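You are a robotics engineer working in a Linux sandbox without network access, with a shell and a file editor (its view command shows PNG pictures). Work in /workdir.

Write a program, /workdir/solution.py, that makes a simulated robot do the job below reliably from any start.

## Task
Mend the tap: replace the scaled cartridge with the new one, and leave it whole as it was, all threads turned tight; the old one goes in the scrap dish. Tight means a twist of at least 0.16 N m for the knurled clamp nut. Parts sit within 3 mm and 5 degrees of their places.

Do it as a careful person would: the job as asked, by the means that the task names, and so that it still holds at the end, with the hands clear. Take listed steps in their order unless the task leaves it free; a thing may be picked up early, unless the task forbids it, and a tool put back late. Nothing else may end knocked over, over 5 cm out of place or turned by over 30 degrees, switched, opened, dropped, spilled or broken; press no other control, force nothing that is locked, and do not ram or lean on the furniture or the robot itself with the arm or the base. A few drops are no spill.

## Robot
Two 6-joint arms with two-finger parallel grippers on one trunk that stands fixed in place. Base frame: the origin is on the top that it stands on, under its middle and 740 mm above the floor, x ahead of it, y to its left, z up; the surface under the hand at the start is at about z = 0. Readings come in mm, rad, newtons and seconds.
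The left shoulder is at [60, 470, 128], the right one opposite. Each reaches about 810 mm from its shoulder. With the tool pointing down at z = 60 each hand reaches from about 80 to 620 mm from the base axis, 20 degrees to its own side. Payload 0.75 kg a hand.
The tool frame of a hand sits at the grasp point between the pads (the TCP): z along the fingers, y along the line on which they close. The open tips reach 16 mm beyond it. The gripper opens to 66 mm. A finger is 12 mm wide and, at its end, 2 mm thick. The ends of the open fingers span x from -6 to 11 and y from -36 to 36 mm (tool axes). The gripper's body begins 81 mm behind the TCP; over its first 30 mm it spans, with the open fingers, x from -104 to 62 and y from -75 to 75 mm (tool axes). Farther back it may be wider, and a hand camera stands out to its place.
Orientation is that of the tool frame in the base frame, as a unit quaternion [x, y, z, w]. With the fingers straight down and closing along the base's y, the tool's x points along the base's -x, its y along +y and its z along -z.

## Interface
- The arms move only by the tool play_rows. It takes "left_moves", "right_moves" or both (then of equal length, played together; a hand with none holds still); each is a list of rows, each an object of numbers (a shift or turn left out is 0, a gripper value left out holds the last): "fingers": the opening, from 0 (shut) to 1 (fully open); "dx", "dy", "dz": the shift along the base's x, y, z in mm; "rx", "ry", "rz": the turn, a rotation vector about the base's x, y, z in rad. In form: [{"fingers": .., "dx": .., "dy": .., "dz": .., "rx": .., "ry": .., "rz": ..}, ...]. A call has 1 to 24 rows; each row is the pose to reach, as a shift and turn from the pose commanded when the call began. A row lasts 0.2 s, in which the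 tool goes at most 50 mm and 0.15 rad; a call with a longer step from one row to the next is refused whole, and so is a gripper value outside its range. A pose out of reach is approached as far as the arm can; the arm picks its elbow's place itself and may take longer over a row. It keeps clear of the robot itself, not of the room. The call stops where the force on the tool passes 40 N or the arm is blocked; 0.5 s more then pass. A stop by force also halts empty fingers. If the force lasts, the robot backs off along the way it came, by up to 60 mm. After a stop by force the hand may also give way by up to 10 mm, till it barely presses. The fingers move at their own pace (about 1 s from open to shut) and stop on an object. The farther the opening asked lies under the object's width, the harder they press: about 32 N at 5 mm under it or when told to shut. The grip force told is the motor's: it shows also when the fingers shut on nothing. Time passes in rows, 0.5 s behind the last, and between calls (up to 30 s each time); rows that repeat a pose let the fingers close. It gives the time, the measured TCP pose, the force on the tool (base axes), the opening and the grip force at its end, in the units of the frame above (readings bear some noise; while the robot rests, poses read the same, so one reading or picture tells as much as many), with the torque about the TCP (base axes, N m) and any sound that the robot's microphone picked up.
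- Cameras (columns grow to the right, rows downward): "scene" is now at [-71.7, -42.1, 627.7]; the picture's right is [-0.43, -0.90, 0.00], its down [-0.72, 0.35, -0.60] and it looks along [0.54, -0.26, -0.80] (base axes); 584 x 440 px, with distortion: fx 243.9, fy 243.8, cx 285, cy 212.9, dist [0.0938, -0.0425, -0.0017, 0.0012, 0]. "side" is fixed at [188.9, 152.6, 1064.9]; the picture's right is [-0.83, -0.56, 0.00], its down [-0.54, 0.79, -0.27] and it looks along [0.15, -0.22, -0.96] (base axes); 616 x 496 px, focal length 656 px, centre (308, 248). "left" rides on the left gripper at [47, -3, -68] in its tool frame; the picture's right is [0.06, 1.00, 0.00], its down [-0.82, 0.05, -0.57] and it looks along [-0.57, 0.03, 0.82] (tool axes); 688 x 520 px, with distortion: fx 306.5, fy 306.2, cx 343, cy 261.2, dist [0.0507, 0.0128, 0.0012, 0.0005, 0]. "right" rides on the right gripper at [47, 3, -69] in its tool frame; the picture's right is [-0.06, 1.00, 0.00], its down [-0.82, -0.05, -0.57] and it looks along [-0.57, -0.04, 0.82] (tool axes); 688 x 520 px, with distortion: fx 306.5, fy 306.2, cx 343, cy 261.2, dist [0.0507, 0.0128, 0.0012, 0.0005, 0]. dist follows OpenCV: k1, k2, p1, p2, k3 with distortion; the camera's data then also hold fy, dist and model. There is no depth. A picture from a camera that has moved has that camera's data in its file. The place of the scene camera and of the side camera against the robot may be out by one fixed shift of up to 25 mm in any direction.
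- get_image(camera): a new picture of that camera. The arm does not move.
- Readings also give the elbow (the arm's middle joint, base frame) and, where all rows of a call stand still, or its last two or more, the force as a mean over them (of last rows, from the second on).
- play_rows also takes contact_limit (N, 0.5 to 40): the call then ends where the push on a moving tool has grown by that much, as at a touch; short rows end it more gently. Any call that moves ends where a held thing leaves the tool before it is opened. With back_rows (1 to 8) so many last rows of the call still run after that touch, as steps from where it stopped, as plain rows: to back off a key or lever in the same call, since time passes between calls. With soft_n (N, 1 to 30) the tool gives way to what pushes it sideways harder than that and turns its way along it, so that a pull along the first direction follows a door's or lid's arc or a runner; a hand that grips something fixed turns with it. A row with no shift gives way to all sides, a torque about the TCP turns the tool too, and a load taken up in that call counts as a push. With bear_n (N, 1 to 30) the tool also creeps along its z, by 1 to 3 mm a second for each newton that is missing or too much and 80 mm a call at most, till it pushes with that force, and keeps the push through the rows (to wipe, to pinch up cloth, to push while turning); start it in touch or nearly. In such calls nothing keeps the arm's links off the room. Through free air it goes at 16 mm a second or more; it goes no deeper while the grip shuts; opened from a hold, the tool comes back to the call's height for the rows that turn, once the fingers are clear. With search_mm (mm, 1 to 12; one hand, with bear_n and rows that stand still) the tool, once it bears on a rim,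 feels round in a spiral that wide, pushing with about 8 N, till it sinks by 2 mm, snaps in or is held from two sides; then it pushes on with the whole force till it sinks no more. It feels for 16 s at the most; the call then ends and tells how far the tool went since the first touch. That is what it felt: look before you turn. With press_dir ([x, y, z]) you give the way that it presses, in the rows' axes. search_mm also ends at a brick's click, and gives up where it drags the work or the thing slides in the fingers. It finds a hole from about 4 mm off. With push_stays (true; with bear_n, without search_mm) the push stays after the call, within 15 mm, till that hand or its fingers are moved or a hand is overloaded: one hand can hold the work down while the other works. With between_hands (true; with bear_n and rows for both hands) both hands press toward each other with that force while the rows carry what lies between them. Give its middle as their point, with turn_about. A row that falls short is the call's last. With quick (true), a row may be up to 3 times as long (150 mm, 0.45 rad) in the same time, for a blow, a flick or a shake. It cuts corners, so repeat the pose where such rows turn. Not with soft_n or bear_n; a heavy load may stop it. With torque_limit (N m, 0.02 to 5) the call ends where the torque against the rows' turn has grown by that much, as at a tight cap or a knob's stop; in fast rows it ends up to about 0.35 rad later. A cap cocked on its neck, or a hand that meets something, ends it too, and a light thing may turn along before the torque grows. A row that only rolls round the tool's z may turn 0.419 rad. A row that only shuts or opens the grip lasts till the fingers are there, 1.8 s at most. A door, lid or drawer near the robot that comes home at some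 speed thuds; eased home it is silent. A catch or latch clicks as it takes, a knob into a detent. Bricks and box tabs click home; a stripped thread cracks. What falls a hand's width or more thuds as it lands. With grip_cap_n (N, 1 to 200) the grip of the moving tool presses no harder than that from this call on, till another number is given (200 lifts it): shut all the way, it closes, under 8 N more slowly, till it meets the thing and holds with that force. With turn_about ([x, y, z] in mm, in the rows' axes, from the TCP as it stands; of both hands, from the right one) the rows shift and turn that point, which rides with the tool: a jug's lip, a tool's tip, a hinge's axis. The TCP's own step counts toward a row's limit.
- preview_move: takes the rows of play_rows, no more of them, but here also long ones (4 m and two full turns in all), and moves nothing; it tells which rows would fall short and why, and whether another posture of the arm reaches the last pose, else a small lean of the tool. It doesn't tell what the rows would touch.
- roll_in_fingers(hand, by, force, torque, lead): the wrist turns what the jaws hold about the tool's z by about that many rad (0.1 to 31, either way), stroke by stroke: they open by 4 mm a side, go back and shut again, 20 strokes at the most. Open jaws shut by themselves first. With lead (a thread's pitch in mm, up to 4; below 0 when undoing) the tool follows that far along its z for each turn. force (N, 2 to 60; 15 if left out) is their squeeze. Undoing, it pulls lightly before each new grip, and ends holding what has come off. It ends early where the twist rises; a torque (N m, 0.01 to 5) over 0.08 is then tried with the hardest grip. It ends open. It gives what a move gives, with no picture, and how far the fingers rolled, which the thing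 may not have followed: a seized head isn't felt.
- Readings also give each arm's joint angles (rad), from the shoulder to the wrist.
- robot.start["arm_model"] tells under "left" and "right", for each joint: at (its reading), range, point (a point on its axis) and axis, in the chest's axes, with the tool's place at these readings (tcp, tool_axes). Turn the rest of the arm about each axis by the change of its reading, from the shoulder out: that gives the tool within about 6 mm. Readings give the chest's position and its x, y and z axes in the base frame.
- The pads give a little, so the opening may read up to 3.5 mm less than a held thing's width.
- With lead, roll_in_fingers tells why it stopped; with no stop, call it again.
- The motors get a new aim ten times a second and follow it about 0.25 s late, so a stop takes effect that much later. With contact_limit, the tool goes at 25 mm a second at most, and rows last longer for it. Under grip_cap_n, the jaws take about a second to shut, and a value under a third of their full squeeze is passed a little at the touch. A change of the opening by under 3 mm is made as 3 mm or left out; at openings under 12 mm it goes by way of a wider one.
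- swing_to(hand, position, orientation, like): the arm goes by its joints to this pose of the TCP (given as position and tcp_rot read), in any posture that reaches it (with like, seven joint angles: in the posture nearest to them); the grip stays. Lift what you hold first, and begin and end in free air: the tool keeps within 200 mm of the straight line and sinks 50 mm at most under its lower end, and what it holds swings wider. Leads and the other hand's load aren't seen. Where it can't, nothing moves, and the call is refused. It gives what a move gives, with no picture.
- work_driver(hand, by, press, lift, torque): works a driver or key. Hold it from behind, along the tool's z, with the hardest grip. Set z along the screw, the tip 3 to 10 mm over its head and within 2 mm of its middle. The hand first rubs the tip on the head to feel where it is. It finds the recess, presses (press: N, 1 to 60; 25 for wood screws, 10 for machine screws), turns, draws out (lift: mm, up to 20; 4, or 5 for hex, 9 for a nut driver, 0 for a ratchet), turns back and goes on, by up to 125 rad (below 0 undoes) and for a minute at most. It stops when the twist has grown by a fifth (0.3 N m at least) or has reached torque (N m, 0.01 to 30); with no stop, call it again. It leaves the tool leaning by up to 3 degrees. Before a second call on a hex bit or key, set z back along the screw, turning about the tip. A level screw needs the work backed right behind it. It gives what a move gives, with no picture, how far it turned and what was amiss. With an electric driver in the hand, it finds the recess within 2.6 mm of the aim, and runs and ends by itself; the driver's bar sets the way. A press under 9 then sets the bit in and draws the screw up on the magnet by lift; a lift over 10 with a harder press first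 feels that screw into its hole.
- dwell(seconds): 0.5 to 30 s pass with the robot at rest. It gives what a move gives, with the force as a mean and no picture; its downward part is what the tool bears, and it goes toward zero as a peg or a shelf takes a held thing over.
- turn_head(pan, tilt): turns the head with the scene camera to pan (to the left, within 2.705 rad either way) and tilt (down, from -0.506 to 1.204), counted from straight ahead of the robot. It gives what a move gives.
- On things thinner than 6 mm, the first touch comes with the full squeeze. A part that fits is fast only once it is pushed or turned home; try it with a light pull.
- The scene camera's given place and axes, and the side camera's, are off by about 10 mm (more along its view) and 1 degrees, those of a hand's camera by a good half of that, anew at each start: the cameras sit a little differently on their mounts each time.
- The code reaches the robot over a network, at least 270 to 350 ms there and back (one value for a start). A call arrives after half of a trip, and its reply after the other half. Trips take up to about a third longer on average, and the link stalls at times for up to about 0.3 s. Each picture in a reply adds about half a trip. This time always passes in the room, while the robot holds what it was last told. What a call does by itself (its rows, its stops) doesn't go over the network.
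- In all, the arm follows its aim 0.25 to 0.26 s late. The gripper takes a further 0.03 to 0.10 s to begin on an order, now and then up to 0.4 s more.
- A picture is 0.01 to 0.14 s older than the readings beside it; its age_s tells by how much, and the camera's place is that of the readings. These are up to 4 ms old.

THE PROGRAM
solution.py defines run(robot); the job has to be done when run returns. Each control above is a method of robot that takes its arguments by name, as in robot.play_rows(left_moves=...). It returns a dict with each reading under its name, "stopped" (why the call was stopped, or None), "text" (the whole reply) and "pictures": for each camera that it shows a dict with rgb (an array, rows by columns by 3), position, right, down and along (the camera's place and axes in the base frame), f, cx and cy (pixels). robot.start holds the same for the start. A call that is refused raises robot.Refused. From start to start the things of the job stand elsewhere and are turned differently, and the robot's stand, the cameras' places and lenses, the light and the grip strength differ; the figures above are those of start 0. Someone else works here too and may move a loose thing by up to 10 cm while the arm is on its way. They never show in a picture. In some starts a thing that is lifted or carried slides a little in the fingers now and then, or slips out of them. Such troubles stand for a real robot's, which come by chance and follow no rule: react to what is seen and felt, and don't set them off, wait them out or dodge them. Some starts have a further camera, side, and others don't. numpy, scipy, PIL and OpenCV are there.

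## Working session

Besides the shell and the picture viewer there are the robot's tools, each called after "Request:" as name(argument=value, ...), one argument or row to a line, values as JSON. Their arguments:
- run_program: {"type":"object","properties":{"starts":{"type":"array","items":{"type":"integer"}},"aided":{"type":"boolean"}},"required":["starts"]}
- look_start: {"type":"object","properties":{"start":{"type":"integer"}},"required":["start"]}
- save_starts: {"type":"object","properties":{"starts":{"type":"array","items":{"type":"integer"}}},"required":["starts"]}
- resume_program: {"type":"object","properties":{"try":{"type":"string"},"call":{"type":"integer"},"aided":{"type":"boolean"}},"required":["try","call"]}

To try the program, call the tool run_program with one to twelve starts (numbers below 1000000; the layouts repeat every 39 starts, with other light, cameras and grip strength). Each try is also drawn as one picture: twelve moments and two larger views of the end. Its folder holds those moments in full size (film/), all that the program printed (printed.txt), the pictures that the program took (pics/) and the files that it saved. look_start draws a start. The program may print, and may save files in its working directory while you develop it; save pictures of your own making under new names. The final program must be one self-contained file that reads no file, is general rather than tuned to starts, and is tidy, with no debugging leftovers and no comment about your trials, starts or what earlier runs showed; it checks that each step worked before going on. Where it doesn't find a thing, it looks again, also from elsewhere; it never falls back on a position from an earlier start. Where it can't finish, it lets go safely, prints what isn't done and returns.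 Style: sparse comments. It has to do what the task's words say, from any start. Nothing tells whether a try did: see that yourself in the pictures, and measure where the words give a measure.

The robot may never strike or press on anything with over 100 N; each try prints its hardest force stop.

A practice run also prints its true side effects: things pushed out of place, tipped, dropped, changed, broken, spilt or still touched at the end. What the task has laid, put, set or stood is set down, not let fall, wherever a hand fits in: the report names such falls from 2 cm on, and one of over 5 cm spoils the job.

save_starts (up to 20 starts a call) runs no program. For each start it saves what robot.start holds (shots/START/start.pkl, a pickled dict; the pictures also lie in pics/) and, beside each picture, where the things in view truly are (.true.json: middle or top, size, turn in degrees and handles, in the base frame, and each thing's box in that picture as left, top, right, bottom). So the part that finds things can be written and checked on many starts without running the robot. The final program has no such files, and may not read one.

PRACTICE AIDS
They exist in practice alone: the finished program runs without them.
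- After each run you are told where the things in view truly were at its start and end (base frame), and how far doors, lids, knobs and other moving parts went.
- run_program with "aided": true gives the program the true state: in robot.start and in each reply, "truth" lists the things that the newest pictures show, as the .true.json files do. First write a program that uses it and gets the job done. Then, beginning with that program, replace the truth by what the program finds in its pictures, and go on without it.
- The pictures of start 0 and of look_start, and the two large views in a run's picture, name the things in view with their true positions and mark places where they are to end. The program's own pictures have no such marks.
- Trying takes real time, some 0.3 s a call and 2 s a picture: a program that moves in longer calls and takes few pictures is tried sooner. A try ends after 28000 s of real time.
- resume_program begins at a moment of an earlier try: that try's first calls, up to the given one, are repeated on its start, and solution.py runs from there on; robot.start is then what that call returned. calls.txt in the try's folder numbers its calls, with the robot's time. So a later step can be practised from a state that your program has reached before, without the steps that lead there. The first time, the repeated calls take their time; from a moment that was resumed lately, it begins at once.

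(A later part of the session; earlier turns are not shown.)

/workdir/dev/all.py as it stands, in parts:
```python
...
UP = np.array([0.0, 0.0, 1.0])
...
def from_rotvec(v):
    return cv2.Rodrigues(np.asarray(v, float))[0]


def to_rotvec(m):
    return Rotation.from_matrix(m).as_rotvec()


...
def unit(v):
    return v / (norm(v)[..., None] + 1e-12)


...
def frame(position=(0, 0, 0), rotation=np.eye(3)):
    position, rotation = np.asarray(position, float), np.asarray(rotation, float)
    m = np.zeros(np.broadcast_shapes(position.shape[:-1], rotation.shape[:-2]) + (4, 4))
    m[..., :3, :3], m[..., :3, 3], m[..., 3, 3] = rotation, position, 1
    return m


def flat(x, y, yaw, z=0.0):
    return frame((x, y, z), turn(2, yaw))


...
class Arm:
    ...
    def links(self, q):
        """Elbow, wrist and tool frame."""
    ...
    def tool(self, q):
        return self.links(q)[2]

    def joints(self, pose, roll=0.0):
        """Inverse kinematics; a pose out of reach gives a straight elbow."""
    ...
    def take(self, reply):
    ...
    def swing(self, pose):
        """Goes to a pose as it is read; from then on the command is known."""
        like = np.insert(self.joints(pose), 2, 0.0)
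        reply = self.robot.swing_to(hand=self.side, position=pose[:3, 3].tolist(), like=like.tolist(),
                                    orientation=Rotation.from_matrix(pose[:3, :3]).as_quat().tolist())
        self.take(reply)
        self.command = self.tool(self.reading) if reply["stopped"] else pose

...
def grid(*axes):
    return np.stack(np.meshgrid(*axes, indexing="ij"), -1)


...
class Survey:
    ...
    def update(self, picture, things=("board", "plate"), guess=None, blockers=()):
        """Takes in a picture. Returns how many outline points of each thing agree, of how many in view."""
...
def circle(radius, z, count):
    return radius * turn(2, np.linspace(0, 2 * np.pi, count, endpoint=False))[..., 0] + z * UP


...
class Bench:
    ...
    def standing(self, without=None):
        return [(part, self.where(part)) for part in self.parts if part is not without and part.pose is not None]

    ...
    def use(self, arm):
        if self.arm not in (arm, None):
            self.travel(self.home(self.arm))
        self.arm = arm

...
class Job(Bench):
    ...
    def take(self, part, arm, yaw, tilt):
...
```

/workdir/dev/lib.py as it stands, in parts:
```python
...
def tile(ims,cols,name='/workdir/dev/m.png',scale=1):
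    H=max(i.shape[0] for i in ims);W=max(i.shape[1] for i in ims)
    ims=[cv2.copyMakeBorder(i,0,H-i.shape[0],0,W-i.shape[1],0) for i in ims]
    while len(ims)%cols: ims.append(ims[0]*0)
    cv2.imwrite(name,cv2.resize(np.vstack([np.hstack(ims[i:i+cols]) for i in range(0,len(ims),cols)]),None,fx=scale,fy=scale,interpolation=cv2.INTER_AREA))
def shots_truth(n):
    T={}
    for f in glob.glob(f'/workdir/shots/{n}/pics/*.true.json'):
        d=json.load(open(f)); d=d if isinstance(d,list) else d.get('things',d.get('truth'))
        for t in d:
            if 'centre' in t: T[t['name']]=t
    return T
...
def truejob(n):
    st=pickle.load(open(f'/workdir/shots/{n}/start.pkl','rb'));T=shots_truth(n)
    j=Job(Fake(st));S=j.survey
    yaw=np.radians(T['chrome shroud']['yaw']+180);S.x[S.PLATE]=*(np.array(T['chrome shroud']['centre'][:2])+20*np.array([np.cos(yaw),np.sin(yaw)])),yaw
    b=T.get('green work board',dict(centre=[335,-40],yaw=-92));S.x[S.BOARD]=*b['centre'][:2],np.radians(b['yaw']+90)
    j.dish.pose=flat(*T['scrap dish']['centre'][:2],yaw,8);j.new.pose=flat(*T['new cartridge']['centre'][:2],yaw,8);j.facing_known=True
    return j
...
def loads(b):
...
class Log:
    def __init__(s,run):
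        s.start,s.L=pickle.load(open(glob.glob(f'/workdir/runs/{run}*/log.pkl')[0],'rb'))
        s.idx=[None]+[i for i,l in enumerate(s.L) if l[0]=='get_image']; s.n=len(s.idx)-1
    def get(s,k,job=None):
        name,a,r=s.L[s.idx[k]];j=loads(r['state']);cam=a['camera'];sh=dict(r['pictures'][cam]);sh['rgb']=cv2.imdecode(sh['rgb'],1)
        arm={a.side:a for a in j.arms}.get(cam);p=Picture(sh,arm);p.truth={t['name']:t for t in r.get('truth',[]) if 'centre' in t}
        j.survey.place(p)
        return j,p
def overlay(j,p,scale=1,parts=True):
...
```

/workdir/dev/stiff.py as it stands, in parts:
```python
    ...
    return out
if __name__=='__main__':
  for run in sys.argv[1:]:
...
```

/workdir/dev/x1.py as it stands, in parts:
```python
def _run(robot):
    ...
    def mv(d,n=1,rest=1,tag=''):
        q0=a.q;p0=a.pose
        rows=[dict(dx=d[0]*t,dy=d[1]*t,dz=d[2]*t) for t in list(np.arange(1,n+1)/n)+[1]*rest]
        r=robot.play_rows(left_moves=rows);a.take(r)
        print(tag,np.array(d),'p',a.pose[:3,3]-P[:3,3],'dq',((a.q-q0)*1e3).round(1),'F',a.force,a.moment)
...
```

```bash
cd /workdir && for r in 020_start2 020_start6; do awk '$1>=44 && $1<=104' runs/$r/printed.txt | grep -e drive -e == -e grip | cut -c1-110; done; cd dev; python3 - <<'E'
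from lib import *
for r in('020_start2','020_start6'):
    G=Log(r)
    keys=set()
    for i,(n,k,d) in enumerate(G.L):
        keys|=set(d)
        for kk in d:
            if 'sound' in kk.lower() or 'hear' in kk.lower(): print(r,i+1,n,kk,d[kk])
    print(keys)
print(G.L[400][2]['text'])
E
```

```text
  47 p19     grip 46.0 33.0
  48 p19        drive 3.52 went 0.09 [317.03  33.06 181.96] F [-11.3  14.2  -7.8] 46.0
  49 p19        drive 6.44 went -0.12 [317.    33.11 182.08] F [-2.7  1.8 -0.7] 46.0
  50 p19        drive 9.46 went 0.0 [317.    33.11 182.08] F [ 0.7 -1.3 -0.5] 46.0
  51 p19        drive 12.49 went 0.02 [316.99  33.14 182.06] F [-1.1 -1.4 -0.7] 46.0
  52 p19        drive 15.42 went -0.11 [317.    33.11 182.17] F [ 5.  -8.1 -0.8] 46.0
  53 p19        drive 18.35 went -0.09 [317.    33.11 182.27] F [  9.1 -14.9  -1.6] 46.0
  54 p19        drive 21.37 went 0.0 [316.93  33.18 182.27] F [ -1.9   1.  -13.1] 46.0
  55 p19        drive 12.71 went -13.55 [318.25  33.63 195.82] F [ 2.8 -4.5 -6.2] 46.0
  62 p21        drive 0.0 went 3.14 [235.01 204.53  30.73] F [ 0.6 -1.1  4. ] 46.0
  63 p21        drive 3.81 went 1.04 [234.84 204.27  29.7 ] F [ 0.9 -0.2  9.4] 46.0
  67 p22  == 2 take off the shroud t 145 real 205
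  73 p24     grip 50.7 33.0
  74 p24        drive 3.44 went -0.01 [318.67  34.7  144.51] F [-0.7  1.7 -7.3] 50.7
  75 p24        drive 3.03 went -3.97 [317.93  35.17 148.48] F [ 0.2  0.3 -6.7] 50.7
  76 p24        drive 3.41 went -3.07 [317.86  34.85 151.54] F [ 0.9 -1.6 -7. ] 50.7
  77 p24        drive 2.94 went -4.04 [318.16  35.   155.59] F [-0.3 -0.2 -6.9] 50.7
  78 p24        drive 2.56 went -3.94 [317.97  35.2  159.53] F [-0.7  0.4 -6.4] 50.7
  79 p24        drive 0.0 went -10.5 [318.26  34.85 170.03] F [-9.9 14.9 -6.1] 50.7
  85 p26        drive 0.16 went 2.88 [385.85 234.19  57.62] F [ 0.7 -1.5  4.1] 50.7
  86 p26        drive 0.14 went 3.02 [385.78 234.15  54.6 ] F [ 1.7 -0.7  3.9] 50.7
  87 p26        drive 3.12 went 0.7 [386.04 234.14  53.9 ] F [ 2.  -1.2 10. ] 50.7
  91 p27  == 3 take off the limiter ring t 186 real 271
  98 p29     grip 28.9 22.6
  99 p29        drive 3.54 went 0.13 [319.05  33.72 168.57] F [-6.7  9.   0.6] 28.9
 100 p29        drive 0.0 went -7.64 [319.05  33.17 176.2 ] F [-9.  14.7 -6.9] 28.9
 101 p29        drive 0.0 went -8.9 [319.03  33.41 185.1 ] F [-10.   16.1  -6. ] 28.9
 102 p29        drive 0.0 went -9.74 [320.07  33.71 194.84] F [-10.   15.8  -7.8] 28.9
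  44 p19        drive 3.17 went -0.17 [382.81 -60.26 181.12] F [-11.7 -15.2  -6.5] 46.5
  45 p19        drive 6.14 went 0.1 [382.71 -60.21 181.02] F [-6.8 -8.2 -5.7] 46.4
  46 p19        drive 8.96 went -0.13 [382.78 -60.03 181.15] F [-11.1 -15.1 -12.5] 46.4
  47 p19        drive 12.02 went 0.2 [382.64 -60.18 180.96] F [ 1.3  1.3 -2.1] 46.4
  48 p19        drive 14.85 went -0.1 [382.66 -60.07 181.05] F [-11.8 -14.7 -18. ] 46.4
  49 p19        drive 17.78 went 0.03 [382.64 -60.08 181.02] F [ -3.7  -6.3 -12.5] 46.4
  50 p19        drive 20.77 went 0.11 [382.58 -60.09 180.91] F [ 3.5  3.9 -8.1] 46.4
  51 p19        drive 11.69 went -14.44 [383.74 -59.07 195.36] F [ 9.8 12.9  0.7] 46.4
  58 p21        drive 0.83 went 2.04 [239.82  11.1   30.32] F [1.1 1.  2.9] 46.4
  59 p21        drive 1.51 went 2.21 [239.58  10.87  28.12] F [1.2 2.6 6.3] 46.4
  60 p21        drive 4.02 went 0.1 [239.7   11.02  28.02] F [ 1.7  4.  10.8] 46.4
  64 p22  == 2 take off the shroud t 141 real 214
  70 p24     grip 50.5 32.8
  71 p24        drive 3.15 went -0.16 [383.07 -59.85 146.12] F [ -9.9 -12.6  -2.5] 50.5
  72 p24        drive 3.6 went -2.94 [383.26 -59.67 149.06] F [-7.  -7.9 -5.4] 50.5
  73 p24        drive 3.05 went -4.17 [383.49 -59.35 153.24] F [-6.7 -9.2 -4.8] 50.5
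  74 p24        drive 4.02 went -2.3 [383.36 -59.2  155.54] F [-6.  -8.  -5.5] 50.5
  75 p24        drive 2.18 went -5.75 [383.49 -59.08 161.29] F [ -8.1 -11.8  -5.5] 50.5
  76 p24        drive 3.28 went -5.65 [383.21 -59.57 166.94] F [ -7.  -10.1  -6.2] 50.5
  83 p26        drive 0.28 went 2.79 [ 238.72 -122.96   56.61] F [-0.2  0.5  4.2] 50.5
  84 p26        drive 2.19 went 1.59 [ 239.09 -122.47   55.03] F [0.6 0.6 7.9] 50.5
  85 p26        drive 6.2 went 0.03 [ 239.1  -122.34   54.99] F [-1.7 -4.2 14.3] 50.5
  89 p27  == 3 take off the limiter ring t 183 real 286
  96 p29     grip 28.3 22.5
  97 p29        drive 3.25 went -0.03 [379.88 -57.29 169.03] F [ 1.2  0.7 -0.1] 28.3
  98 p29        drive 4.03 went -2.54 [379.82 -57.46 171.57] F [-5.6 -7.6 -4.7] 28.3
  99 p29        drive 3.48 went -4.19 [379.82 -57.19 175.75] F [-3.9 -5.7 -4.3] 28.3
 100 p29        drive 5.01 went -1.62 [379.81 -57.2  177.37] F [-5.1 -7.5 -6.7] 28.3
 101 p29        drive 3.07 went -5.87 [379.72 -57.33 183.25] F [-4.9 -7.5 -3.5] 28.3
 102 p29        drive 3.15 went -3.41 [379.75 -56.83 186.65] F [ -6.5 -10.2  -6.2] 28.3
 103 p29        drive 1.69 went -5.28 [379.83 -56.78 191.93] F [-1.6 -2.9 -1.5] 28.3
020_start2 55 play_rows heard pop
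020_start2 75 play_rows heard pop
020_start2 627 play_rows heard snap
{'taken', 'chest axes', 'left_position', 'right_wrist_force', 'heard', 'right_elbow', 'right_mean force', 'pictures', 'right_tcp_rot', 'head pan, tilt', 'left_tcp_rot', 'left_finger_force', 'right_joint angles', 'right_moment', 'left_wrist_force', 'truth', 'left_joint angles', 'stopped', 'left_moment', 'left_gripper_width', "right joints allow a turn about the tool's z of", 'left_elbow', "left joints allow a turn about the tool's z of", 'right_finger_force', 'right_position', 'right_gripper_width', 'left_mean force', 'text', 'state', 'chest position', 't'}
020_start6 51 play_rows heard pop
020_start6 72 play_rows heard pop
020_start6 467 play_rows heard snap
{'taken', 'chest axes', 'left_position', 'right_wrist_force', 'heard', 'right_elbow', 'right_mean force', 'pictures', 'right_tcp_rot', 'head pan, tilt', 'left_tcp_rot', 'left_finger_force', 'right_joint angles', 'right_moment', 'left_wrist_force', 'truth', 'left_joint angles', 'stopped', 'left_moment', 'left_gripper_width', "right joints allow a turn about the tool's z of", 'left_elbow', "left joints allow a turn about the tool's z of", 'right_finger_force', 'right_position', 'right_gripper_width', 'left_mean force', 'text', 'state', 'chest position', 't'}
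t: 722.2
left_position: [297.3, 470.7, 330.2]
left_tcp_rot: [0.009, 1.0, -0.011, 0.002]
left_wrist_force: [4.0, -1.3, 3.5]
left_moment: [0.02, -0.21, 0.05]
left_gripper_width: 65.9
left_finger_force: 0.1
left_joint angles: [-0.019, -0.347, 0.0, 1.58, 0.021, 1.908, -0.031]
left_elbow: [14.0, 469.0, 429.9]
right_position: [378.5, -75.0, 132.1]
right_tcp_rot: [-0.126, 0.991, -0.034, -0.009]
right_wrist_force: [-3.7, -5.8, -0.1]
right_moment: [0.25, -0.21, 0.01]
right_gripper_width: 43.9
right_finger_force: 32.2
right_joint angles: [0.906, 0.604, 0.0, 0.998, -0.035, 1.6, 0.654]
right_elbow: [195.1, -297.0, 340.9]
right joints allow a turn about the tool's z of: [2.269, -3.665]
chest position: [-0.0, -0.1, 127.9]
chest axes: [[1.0, 0.0, 0.0], [0.0, 1.0, 0.0], [0.0, 0.0, 1.0]]
head pan, tilt: [0.002, 0.948]
```

```bash
cd /workdir/dev && cat > stiff4.py <<'E'
from lib import *
import matplotlib; matplotlib.use('Agg'); import matplotlib.pyplot as plt
def series(run):
    G=Log(run);out=[];cmd={}
    j=None
    for i,(n,k,d) in enumerate(G.L):
        if n=='get_image':
            j=loads(d['state']);cmd={a.side:a.command for a in j.arms};continue
        if j is None: continue
        if n=='swing_to':
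            cmd[k['hand']]=frame(k['position'],Rotation.from_quat(k['orientation']).as_matrix())
        if n!='play_rows': continue
        side='left' if 'left_moves' in k else 'right';r=k[side+'_moves'][-1];c=cmd[side]
        cmd[side]=c=frame(c[:3,3]+[r['dx'],r['dy'],r['dz']],from_rotvec([r['rx'],r['ry'],r['rz']])@c[:3,:3])
        a={a.side:a for a in j.arms}[side];a.take(d)
        q=a.reading;dq=a.joints(c,q[5])-q;T=a.tool(q);N=a.tool(q+1e-5*np.eye(6))
        J=np.c_[(N[:,:3,3]-T[:3,3])/1e-5/1e3,to_rotvec(N[:,:3,:3]@T[:3,:3].T)/1e-5]
        tau=-J@np.r_[a.force,a.moment]
        out.append((i+1,side,dq,tau,a.force,T[:3,3],c[:3,3],len(k[side+'_moves'])))
    return out
if __name__=='__main__':
    fig,ax=plt.subplots(2,3,figsize=(15,9))
    for run in sys.argv[1:]:
        S=series(run)
        for side in('left','right'):
            D=np.array([s[2] for s in S if s[1]==side]);T=np.array([s[3] for s in S if s[1]==side])
            if len(D)<30: continue
            for jn in range(6): ax.flat[jn].plot(D[:,jn]*1e3,T[:,jn],'.',ms=3,label=run+side)
    for a in ax.flat: a.grid()
    ax.flat[0].legend();plt.tight_layout();plt.savefig('m.png',dpi=80)
E
python3 stiff4.py 020_start2 020_start6
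```

```text
Traceback (most recent call last):
  File "/workdir/dev/stiff4.py", line 2, in <module>
    import matplotlib; matplotlib.use('Agg'); import matplotlib.pyplot as plt
    ^^^^^^^^^^^^^^^^^
ModuleNotFoundError: No module named 'matplotlib'
```

View /workdir/dev/m.png

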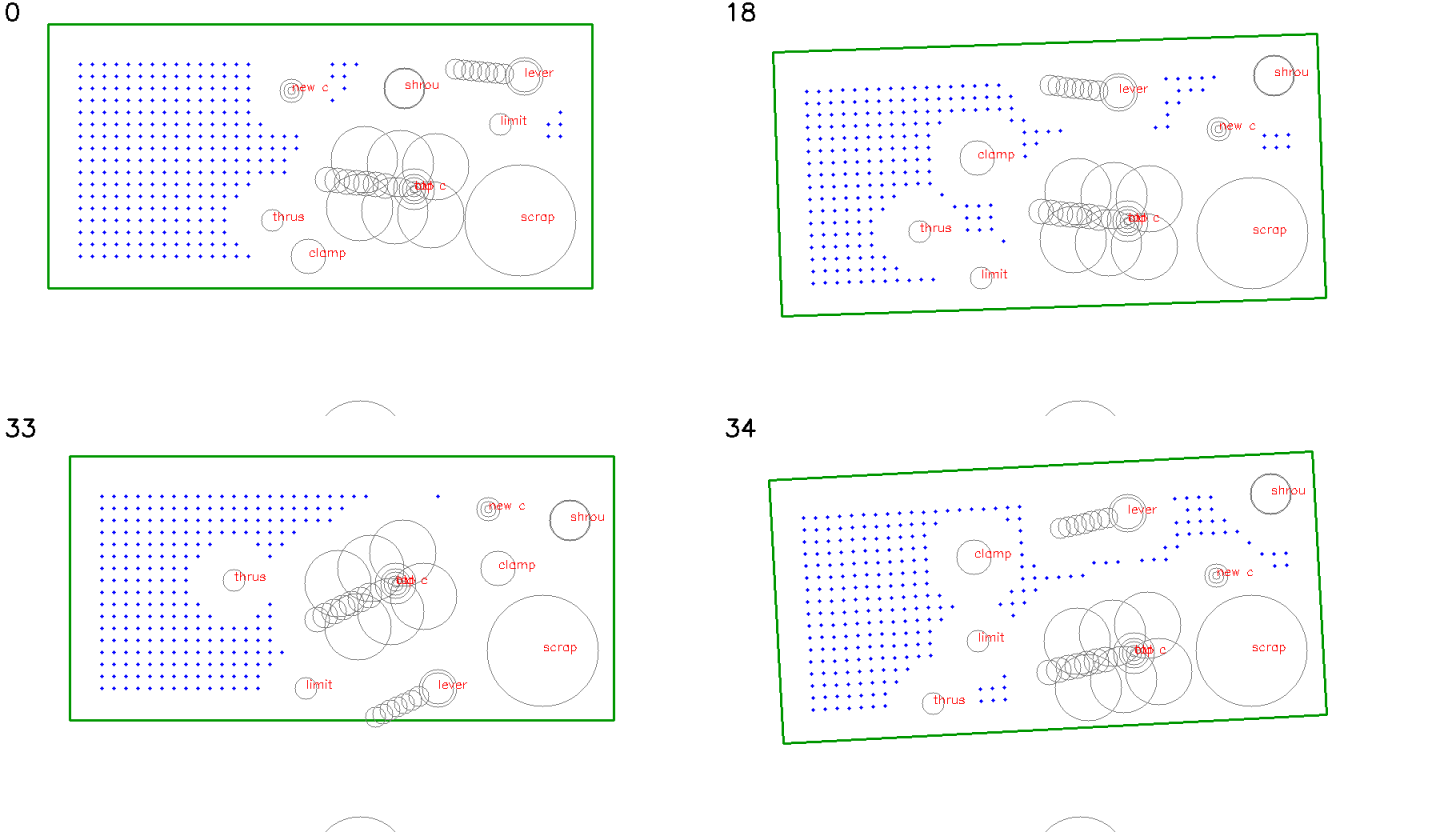

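```bash
cd /workdir/dev && cat >> lib.py <<'E'
def plot(series,W=480,H=380,title='',lines=False):
    im=np.full((H,W,3),255,np.uint8);A=np.vstack([np.c_[x,y] for x,y in series]);lo,hi=A.min(0),A.max(0);hi=hi+1e-9
    px=lambda p:tuple((np.array([35,H-20])+(p-lo)/(hi-lo)*(W-45,-(H-35))).astype(int).tolist())
    for d in(0,1):
        st=10**np.floor(np.log10((hi-lo)[d]/2.5));st*=5 if (hi-lo)[d]/st>12 else 1
        for v in np.arange(np.ceil(lo[d]/st)*st,hi[d],st):
            a,b=lo.copy(),hi.copy();a[d]=b[d]=v;cv2.line(im,px(a),px(b),(215,215,215) if abs(v)>1e-9 else (90,90,90));p=px(a)
            cv2.putText(im,'%g'%round(v,6),(p[0]-8,H-5) if d==0 else (0,p[1]),0,.38,(0,0,0))
    for (x,y),c in zip(series,[(0,0,255),(255,0,0),(0,160,0),(200,0,200),(0,160,200),(0,0,0)]*5):
        P=[px(p) for p in np.c_[x,y]]
        for p in P: cv2.circle(im,p,1,c,-1)
        if lines: cv2.polylines(im,[np.array(P)],False,c,1,cv2.LINE_AA)
    cv2.putText(im,title,(40,12),0,.45,(0,0,0));return im
E
python3 - <<'E'
s=open('stiff4.py').read().replace("import matplotlib; matplotlib.use('Agg'); import matplotlib.pyplot as plt\n","")
s=s[:s.index("if __name__")]+'''if __name__=='__main__':
    P=[[] for _ in range(6)]
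    for run in sys.argv[1:]:
        S=series(run)
        for side in('left','right'):
            D=np.array([s[2] for s in S if s[1]==side]);T=np.array([s[3] for s in S if s[1]==side])
            if len(D)<30: continue
            for jn in range(6): P[jn].append((np.clip(D[:,jn]*1e3,-120,120),T[:,jn]))
    tile([plot(p,title='joint %d'%i) for i,p in enumerate(P)],3)
'''
open('stiff4.py','w').write(s)
E
python3 stiff4.py 020_start2 020_start6
```

```text
(no output)
```

View /workdir/dev/m.png

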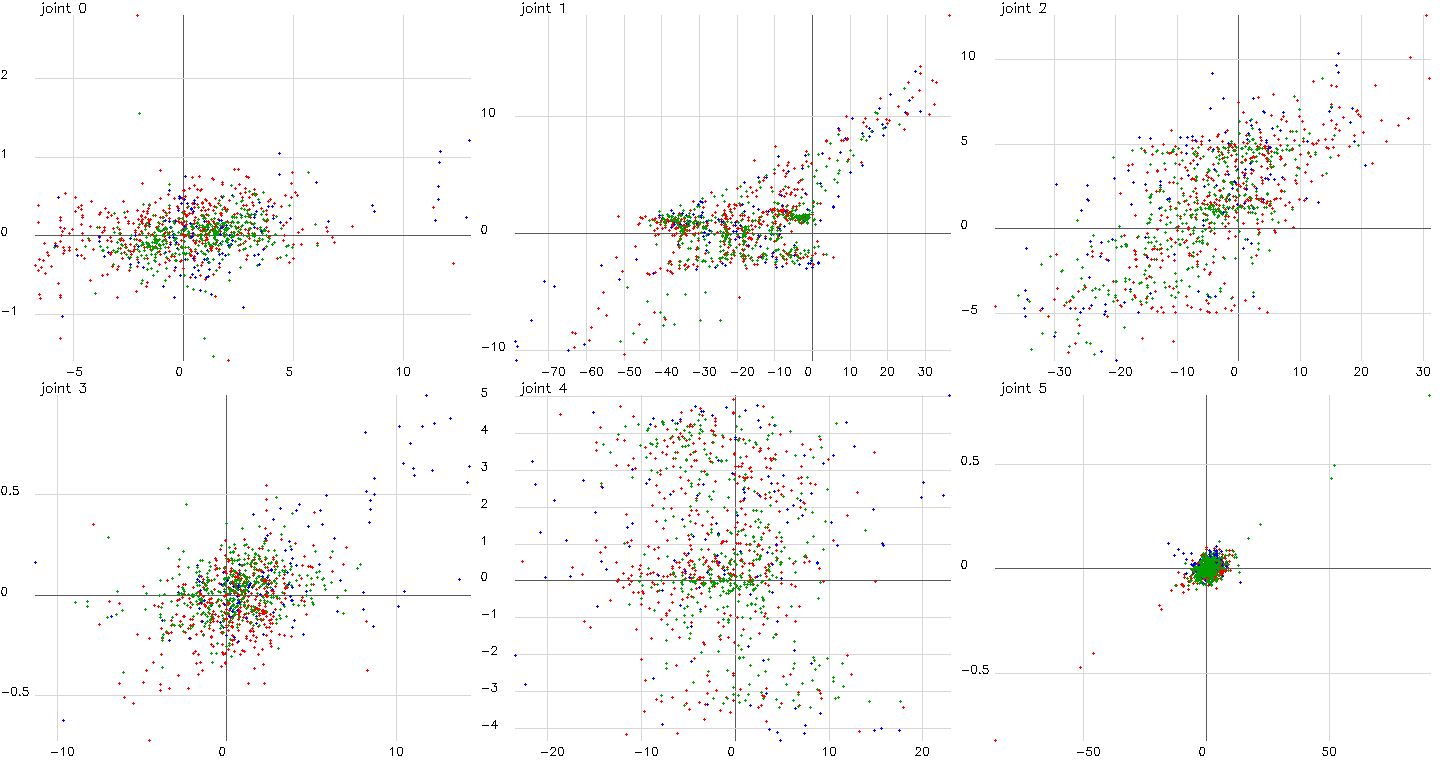

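```bash
cd /workdir/dev && cat > stiff5.py <<'E'
from lib import *
import re
from stiff4 import series
ims=[]
for run,spans in (('020_start2',[(48,54),(212,227),(272,286),(654,663)]),('020_start6',[(44,50),(271,285),(492,497),(507,516)])):
    G=Log(run);S={s[0]:s for s in series(run)};j=loads([l for l in G.L if l[0]=='get_image'][-1][2]['state'])
    for a,b in spans:
        R=[]
        for i in range(a,b+1):
            _,side,dq,tau,F,p,c,n=S[i];arm={x.side:x for x in j.arms}[side];arm.take(G.L[i-1][2]);q=arm.reading
            w=arm.links(q)[1];Jw=(arm.links(q+1e-5*np.eye(6))[1]-w)/1e-5/1e3
            R.append(np.r_[dq[1:3]*1e3,(-Jw@F)[1:3],tau[1:3],F[2],(p-c)[2],arm.moment,dq[4]*1e3])
        R=np.array(R)
        f=lambda x,y:(np.polyfit(x,y,1)[0]*1e3,np.std(y-np.polyval(np.polyfit(x,y,1),x)))
        print(run,a,b,side,'wrist J: K1 %.0f sd %.2f'%f(R[:,0],R[:,2]),'K2 %.0f sd %.2f'%f(R[:,1],R[:,3]),'| tcp J: K1 %.0f sd %.2f'%f(R[:,0],R[:,4]),'K2 %.0f sd %.2f'%f(R[:,1],R[:,5]),'| N/mm %.0f sd %.2f'%f(R[:,7],R[:,6]))
        if a in(654,507): print(R)
E
python3 stiff5.py
```

```text
020_start2 48 54 left wrist J: K1 227 sd 0.87 K2 142 sd 0.99 | tcp J: K1 108 sd 1.74 K2 -54 sd 2.41 | N/mm 185 sd 4.38
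020_start2 212 227 right wrist J: K1 196 sd 0.52 K2 162 sd 1.43 | tcp J: K1 168 sd 2.15 K2 169 sd 3.22 | N/mm 406 sd 4.31
020_start2 272 286 right wrist J: K1 172 sd 0.94 K2 161 sd 1.32 | tcp J: K1 144 sd 1.12 K2 64 sd 1.91 | N/mm 358 sd 2.46
020_start2 654 663 left wrist J: K1 211 sd 0.52 K2 273 sd 0.87 | tcp J: K1 155 sd 1.04 K2 122 sd 1.44 | N/mm 466 sd 2.56
[[-35.29   6.46  -2.36   1.21   1.73   5.3    6.4  -15.91   0.18   0.2   -0.02  -7.2 ]
 [-25.27   1.24  -1.42   1.67   2.41   5.5    7.7  -12.39   0.25   0.16  -0.04  -0.55]
 [-19.91   3.61   0.67   2.51   3.84   5.69  10.2   -8.97   0.34   0.06  -0.03   0.81]
 [-13.09   2.96   1.2    2.97   4.53   6.29  11.8   -5.75   0.33   0.2   -0.07   3.71]
 [ -7.67   5.37   2.06   3.43   5.36   6.73  13.3   -2.3    0.3    0.15  -0.03   3.26]
 [ -1.74   6.96   3.17   2.05   3.36   2.24   7.     1.16   0.2   -0.14  -0.03   3.18]
 [  3.82   9.62   5.25   4.94   7.89   7.58  18.     4.76   0.42   0.01  -0.03   4.48]
 [  8.26  13.8    6.68   4.9    7.95   6.17  17.2    8.23   0.4   -0.06  -0.01   3.06]
 [ 14.12  15.07   7.39   6.05   9.83   8.49  21.6   11.55   0.35   0.04  -0.06   4.56]
 [ 19.72  17.     8.86   5.74   9.69   6.57  19.6   14.93   0.14  -0.24   0.01   4.38]]
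020_start6 44 50 right wrist J: K1 175 sd 0.63 K2 -10 sd 1.27 | tcp J: K1 101 sd 1.77 K2 -68 sd 2.20 | N/mm 242 sd 4.64
020_start6 271 285 right wrist J: K1 204 sd 0.97 K2 326 sd 1.32 | tcp J: K1 158 sd 1.78 K2 258 sd 1.99 | N/mm 566 sd 3.79
020_start6 492 497 right wrist J: K1 223 sd 0.30 K2 121 sd 0.79 | tcp J: K1 125 sd 1.36 K2 7 sd 1.98 | N/mm 271 sd 3.63
020_start6 507 516 right wrist J: K1 206 sd 0.49 K2 195 sd 1.05 | tcp J: K1 153 sd 0.94 K2 82 sd 1.35 | N/mm 427 sd 2.57
[[-30.48  -1.14  -1.74   1.01   2.32   5.07   8.2  -15.8   -0.17   0.23   0.    -3.52]
 [-25.99   2.78  -0.27   1.59   3.16   5.02   9.5  -12.4   -0.32   0.09   0.02  -3.13]
 [-17.08  -0.99   1.44   1.4    2.64   2.6    6.1   -8.98  -0.07  -0.07  -0.03   1.93]
 [-10.72  -0.35   2.12   1.98   3.57   3.42   8.5   -5.58  -0.09   0.15  -0.01   3.25]
 [ -7.27   5.66   2.67   2.31   4.05   3.7    9.7   -2.07  -0.21   0.15   0.04  -2.52]
 [ -1.13   6.29   4.52   3.81   6.79   6.08  15.8    1.21  -0.24   0.15   0.02  -0.7 ]
 [  3.72   9.95   5.4    3.27   5.71   3.59  11.6    4.74  -0.08  -0.06  -0.01  -0.85]
 [  4.78  19.48   7.01   4.28   7.66   4.93  15.3    8.04   0.03  -0.16  -0.02  -7.26]
 [ 17.11   9.     8.16   5.8   10.2    7.85  22.3   11.22  -0.26   0.07  -0.01   3.8 ]
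 [ 23.06  10.47   9.23   5.28   9.31   5.36  18.    14.62   0.11  -0.16   0.02   4.41]]
```

```bash
cd /workdir/dev && python3 - <<'E'
from lib import *
print(shots_truth(2)['scrap dish'], [ (n,shots_truth(n)['scrap dish']['size'],shots_truth(n)['scrap dish']['yaw']) for n in range(0,39,3)])
ims=[]
for run,ks in(('020_start6',[52,57,58]),('020_start2',[55,64,81])):
    G=Log(run)
    for k in ks:
        j,p=G.get(k);j.survey.update(p,blockers=j.standing());im=overlay(j,p);cv2.putText(im,run+' %d'%k,(3,22),0,.8,(0,255,255),2);ims.append(im)
tile(ims,3,scale=.75)
E
```

```text
{'name': 'scrap dish', 'centre': [275.0, -286.0, 19.0], 'size': [110.0, 110.0, 22.0], 'yaw': -91.0, 'tilt': 0, 'foot_top_z': [8.0, 30.0]} [(0, [110.0, 110.0, 22.0], -90.0), (3, [110.0, 110.0, 22.0], -94.0), (6, [110.0, 110.0, 22.0], -90.0), (9, [110.0, 110.0, 22.0], -94.0), (12, [110.0, 110.0, 22.0], -87.0), (15, [110.0, 110.0, 22.0], -91.0), (18, [110.0, 110.0, 22.0], -88.0), (21, [110.0, 110.0, 22.0], -91.0), (24, [110.0, 110.0, 22.0], -90.0), (27, [110.0, 110.0, 22.0], -89.0), (30, [110.0, 110.0, 22.0], -90.0), (33, [110.0, 110.0, 22.0], -90.0), (36, [110.0, 110.0, 22.0], -90.0)]
```

View /workdir/dev/m.png

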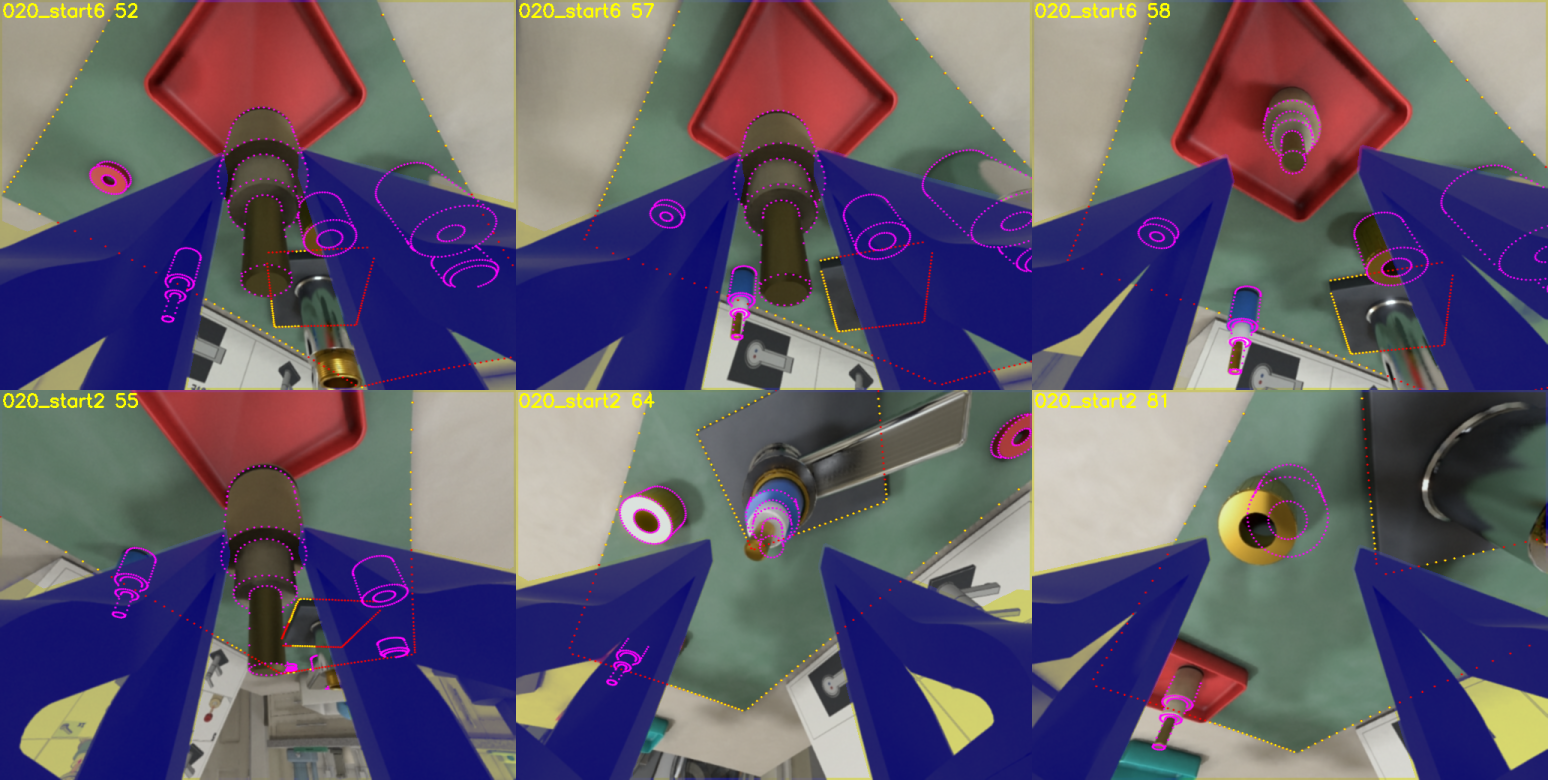

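```bash
cd /workdir/dev && cat > stiff6.py <<'E'
from lib import *
for run,spans in (('020_start2',[(48,55),(212,227),(271,286),(582,592),(614,629),(651,663)]),('020_start6',[(44,51),(207,217),(270,285),(305,317),(452,470)])):
    G=Log(run);j=loads([l for l in G.L if l[0]=='get_image'][-1][2]['state'])
    for a,b in spans:
        R=[]
        for i in range(a,b+1):
            n,k,d=G.L[i-1]
            if n!='play_rows': continue
            side='left' if 'left_moves' in k else 'right';arm={x.side:x for x in j.arms}[side];arm.take(d)
            _,w,T=arm.links(arm.reading);out=unit((w-arm.shoulder)*(1,1,0))
            e=lambda F:np.cross(w-arm.shoulder,F)@np.cross(out,UP)/((T[:3,3]-arm.shoulder)@out)
            R.append([T[2,3],e(arm.force),e(d[side+'_wrist_force']),arm.force[2],d[side+'_wrist_force'][2]])
        R=np.array(R).T;print(run,a,side)
        for nm,r in zip(('z','eff mean','eff end','Fz mean','Fz end'),R): print('  %-8s'%nm,' '.join('%5.1f'%x for x in r))
E
python3 stiff6.py
```

```text
020_start2 48 left
  z        184.3 184.4 184.4 184.4 184.5 184.6 184.6 198.2
  eff mean   1.3   0.8  -1.2  -1.0  -5.6 -10.4 -12.1  -8.9
  eff end    1.3   0.8  -1.2  -1.0  -5.6 -10.4 -12.1  -8.9
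  Fz mean   -7.8  -0.7  -0.5  -0.7  -0.8  -1.6 -13.1  -6.2
  Fz end    -7.8  -0.7  -0.5  -0.7  -0.8  -1.6 -13.1  -6.2
020_start2 212 right
  z        141.5 141.6 141.7 141.7 141.7 141.7 141.7 141.8 141.9 142.0 142.4 143.2 143.2 146.8 149.2 151.3
  eff mean   6.5  -2.3  -1.7  -3.9  -6.1  -7.7  -9.1  -9.4 -11.7 -13.9 -13.6 -15.2 -17.4 -16.2 -17.6 -18.4
  eff end    6.5  -2.3  -1.7  -3.9  -6.1  -7.7  -9.1  -9.4 -11.7 -13.9 -13.6 -15.2 -17.4 -16.2 -17.6 -18.4
  Fz mean   -1.8   0.6   2.6   2.1  -5.3  -2.8  -5.8  -3.4 -17.0 -17.7  -6.4  -5.5 -11.6 -15.8 -19.0 -16.6
  Fz end    -1.8   0.6   2.6   2.1  -5.3  -2.8  -5.8  -3.4 -17.0 -17.7  -6.4  -5.5 -11.6 -15.8 -19.0 -16.6
020_start2 271 right
  z        158.2 156.0 155.8 155.7 155.7 155.5 155.5 155.4 155.5 155.4 155.2 154.7 151.9 149.5 149.3 149.2
  eff mean  -5.8  -4.2  -3.8   0.5   0.3   2.5   2.6   3.8   5.5   6.1  10.7  12.0  13.1  12.4  14.9  16.6
  eff end   -5.8  -4.2  -3.8   0.5   0.3   2.5   2.6   3.8   5.5   6.1  10.7  12.0  13.1  12.4  14.9  16.6
  Fz mean    3.5   5.1   6.1   1.6   9.1   8.8   5.3   9.6  15.6   9.6  15.0  16.0  14.0  19.7  17.7  17.5
  Fz end     3.5   5.1   6.1   1.6   9.1   8.8   5.3   9.6  15.6   9.6  15.0  16.0  14.0  19.7  17.7  17.5
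020_start2 582 left
  z        194.9 192.6 190.6 189.7 185.5 181.8 177.7 172.9 171.5 171.5 171.5
  eff mean  -4.4  -2.0  -3.4  -1.1  -1.2  -1.8  -1.7  -2.1   0.2   2.1   5.3
  eff end   -4.4  -2.0  -3.4  -1.1  -1.2  -1.8  -1.7  -2.1   0.2   2.1   5.3
  Fz mean    5.3   8.4   6.0   6.0   4.7   5.8   5.8   5.3   9.1  10.7  13.3
  Fz end     5.3   8.4   6.0   6.0   4.7   5.8   5.8   5.3   9.1  10.7  13.3
020_start2 614 left
  z        195.3 186.9 179.0 171.7 163.8 153.8 149.6 149.4 149.4 149.3 149.3 149.1 148.9 147.7 145.0 143.6
  eff mean  -5.7  -5.9  -6.2  -7.0  -4.4  -6.4  -3.1  -1.6   0.9   4.8   5.0   8.0  13.1  21.8  22.1  24.4
  eff end   -5.7  -5.9  -6.2  -7.0  -4.4  -6.4  -3.1  -1.6   0.9   4.8   5.0   8.0  13.1  21.8  22.1  24.4
  Fz mean    5.4   5.8   4.8   3.6   3.6   3.0   2.7   6.0   8.0   8.4   7.5   4.2  18.4  22.4  20.1  26.2
  Fz end     5.4   5.8   4.8   3.6   3.6   3.0   2.7   6.0   8.0   8.4   7.5   4.2  18.4  22.4  20.1  26.2
020_start2 651 left
  z        194.2 190.7 186.9 185.4 185.4 185.3 185.0 184.9 184.9 185.0 184.9 184.8 184.7
  eff mean  -6.8  -7.4  -8.3  -4.7  -2.8   1.3   2.4   4.1   6.3  10.4  13.2  14.6  17.5
  eff end   -6.8  -7.4  -8.3  -4.7  -2.8   1.3   2.4   4.1   6.3  10.4  13.2  14.6  17.5
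  Fz mean    5.4   4.2   4.8   6.4   7.7  10.2  11.8  13.3   7.0  18.0  17.2  21.6  19.6
  Fz end     5.4   4.2   4.8   6.4   7.7  10.2  11.8  13.3   7.0  18.0  17.2  21.6  19.6
020_start6 44 right
  z        179.1 179.1 179.2 179.0 179.1 179.1 179.0 193.1
  eff mean   2.7  -0.7  -3.7  -3.1  -9.3  -9.4 -10.9  -7.7
  eff end    2.7  -0.7  -3.7  -3.1  -9.3  -9.4 -10.9  -7.7
  Fz mean   -6.5  -5.7 -12.5  -2.1 -18.0 -12.5  -8.1   0.7
  Fz end    -6.5  -5.7 -12.5  -2.1 -18.0 -12.5  -8.1   0.7
020_start6 207 right
  z        137.4 138.0 138.2 138.2 140.2 141.2 142.3 143.2 147.0 151.0 158.2
  eff mean -10.2 -10.3 -11.2 -11.8 -14.8 -14.7 -16.7 -10.4 -10.3 -10.2  -7.1
  eff end  -10.2 -10.3 -11.2 -11.8 -14.8 -14.7 -16.7 -10.4 -10.3 -10.2  -7.1
  Fz mean  -15.5 -15.4 -10.4  -9.7 -18.4 -17.3 -18.6 -15.9 -13.3 -14.8  -5.3
  Fz end   -15.5 -15.4 -10.4  -9.7 -18.4 -17.3 -18.6 -15.9 -13.3 -14.8  -5.3
020_start6 270 right
  z        152.0 150.4 150.4 149.1 148.9 149.1 148.8 148.7 146.7 144.3 144.0 142.1 138.3 134.6 134.5 134.5
  eff mean  -6.1  -3.7   0.1   0.4   3.1   2.4   6.2   8.7   9.1  10.4  13.5  14.3  13.8  14.9  18.6  21.6
  eff end   -6.1  -3.7   0.1   0.4   3.1   2.4   6.2   8.7   9.1  10.4  13.5  14.3  13.8  14.9  18.6  21.6
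  Fz mean    2.9   4.8   7.2   5.6   9.8  -2.0   9.7   7.8  11.0  12.7  14.3  16.3  16.1  16.8  21.2  25.1
  Fz end     2.9   4.8   7.2   5.6   9.8  -2.0   9.7   7.8  11.0  12.7  14.3  16.3  16.1  16.8  21.2  25.1
020_start6 305 right
  z        170.7 165.9 165.2 165.2 163.6 163.6 163.2 160.6 155.9 154.3 151.7 151.8 151.7
  eff mean  -4.4  -5.8  -3.5  -1.8  -1.1   0.3   3.1   2.4   2.4   3.1   5.8   8.7  12.9
  eff end   -4.4  -5.8  -3.5  -1.8  -1.1   0.3   3.1   2.4   2.4   3.1   5.8   8.7  12.9
  Fz mean    5.2   4.3   6.8  -4.3   4.8   3.4   2.6   5.6   6.0   5.0  12.5   9.1  17.7
  Fz end     5.2   4.3   6.8  -4.3   4.8   3.4   2.6   5.6   6.0   5.0  12.5   9.1  17.7
020_start6 452 right
  z        182.5 175.3 169.5 163.6 158.0 149.5 144.0 144.0 143.9 143.7 143.9 143.7 143.8 143.8 143.7 142.8 142.5 142.6 199.6
  eff mean  -6.2  -6.5  -3.8  -5.7  -5.8  -5.5  -2.6  -0.6   0.7   4.4   6.0   8.7  11.4  12.6  18.0  17.4  -1.3  -2.8   2.8
  eff end   -6.2  -6.5  -3.8  -5.7  -5.8  -5.5  -2.6  -0.6   0.7   4.4   6.0   8.7  11.4  12.6  18.0  17.4  -1.3  -2.6   1.0
  Fz mean    5.3   4.7   5.3   4.2   3.2   3.2   5.8  -1.0  -2.4  10.7   4.0  14.1  12.6  12.7  16.6  18.0   0.0  -1.8  -6.5
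  Fz end     5.3   4.7   5.3   4.2   3.2   3.2   5.8  -1.0  -2.4  10.7   4.0  14.1  12.6  12.7  16.6  18.0   0.0  -1.7  -8.2
```

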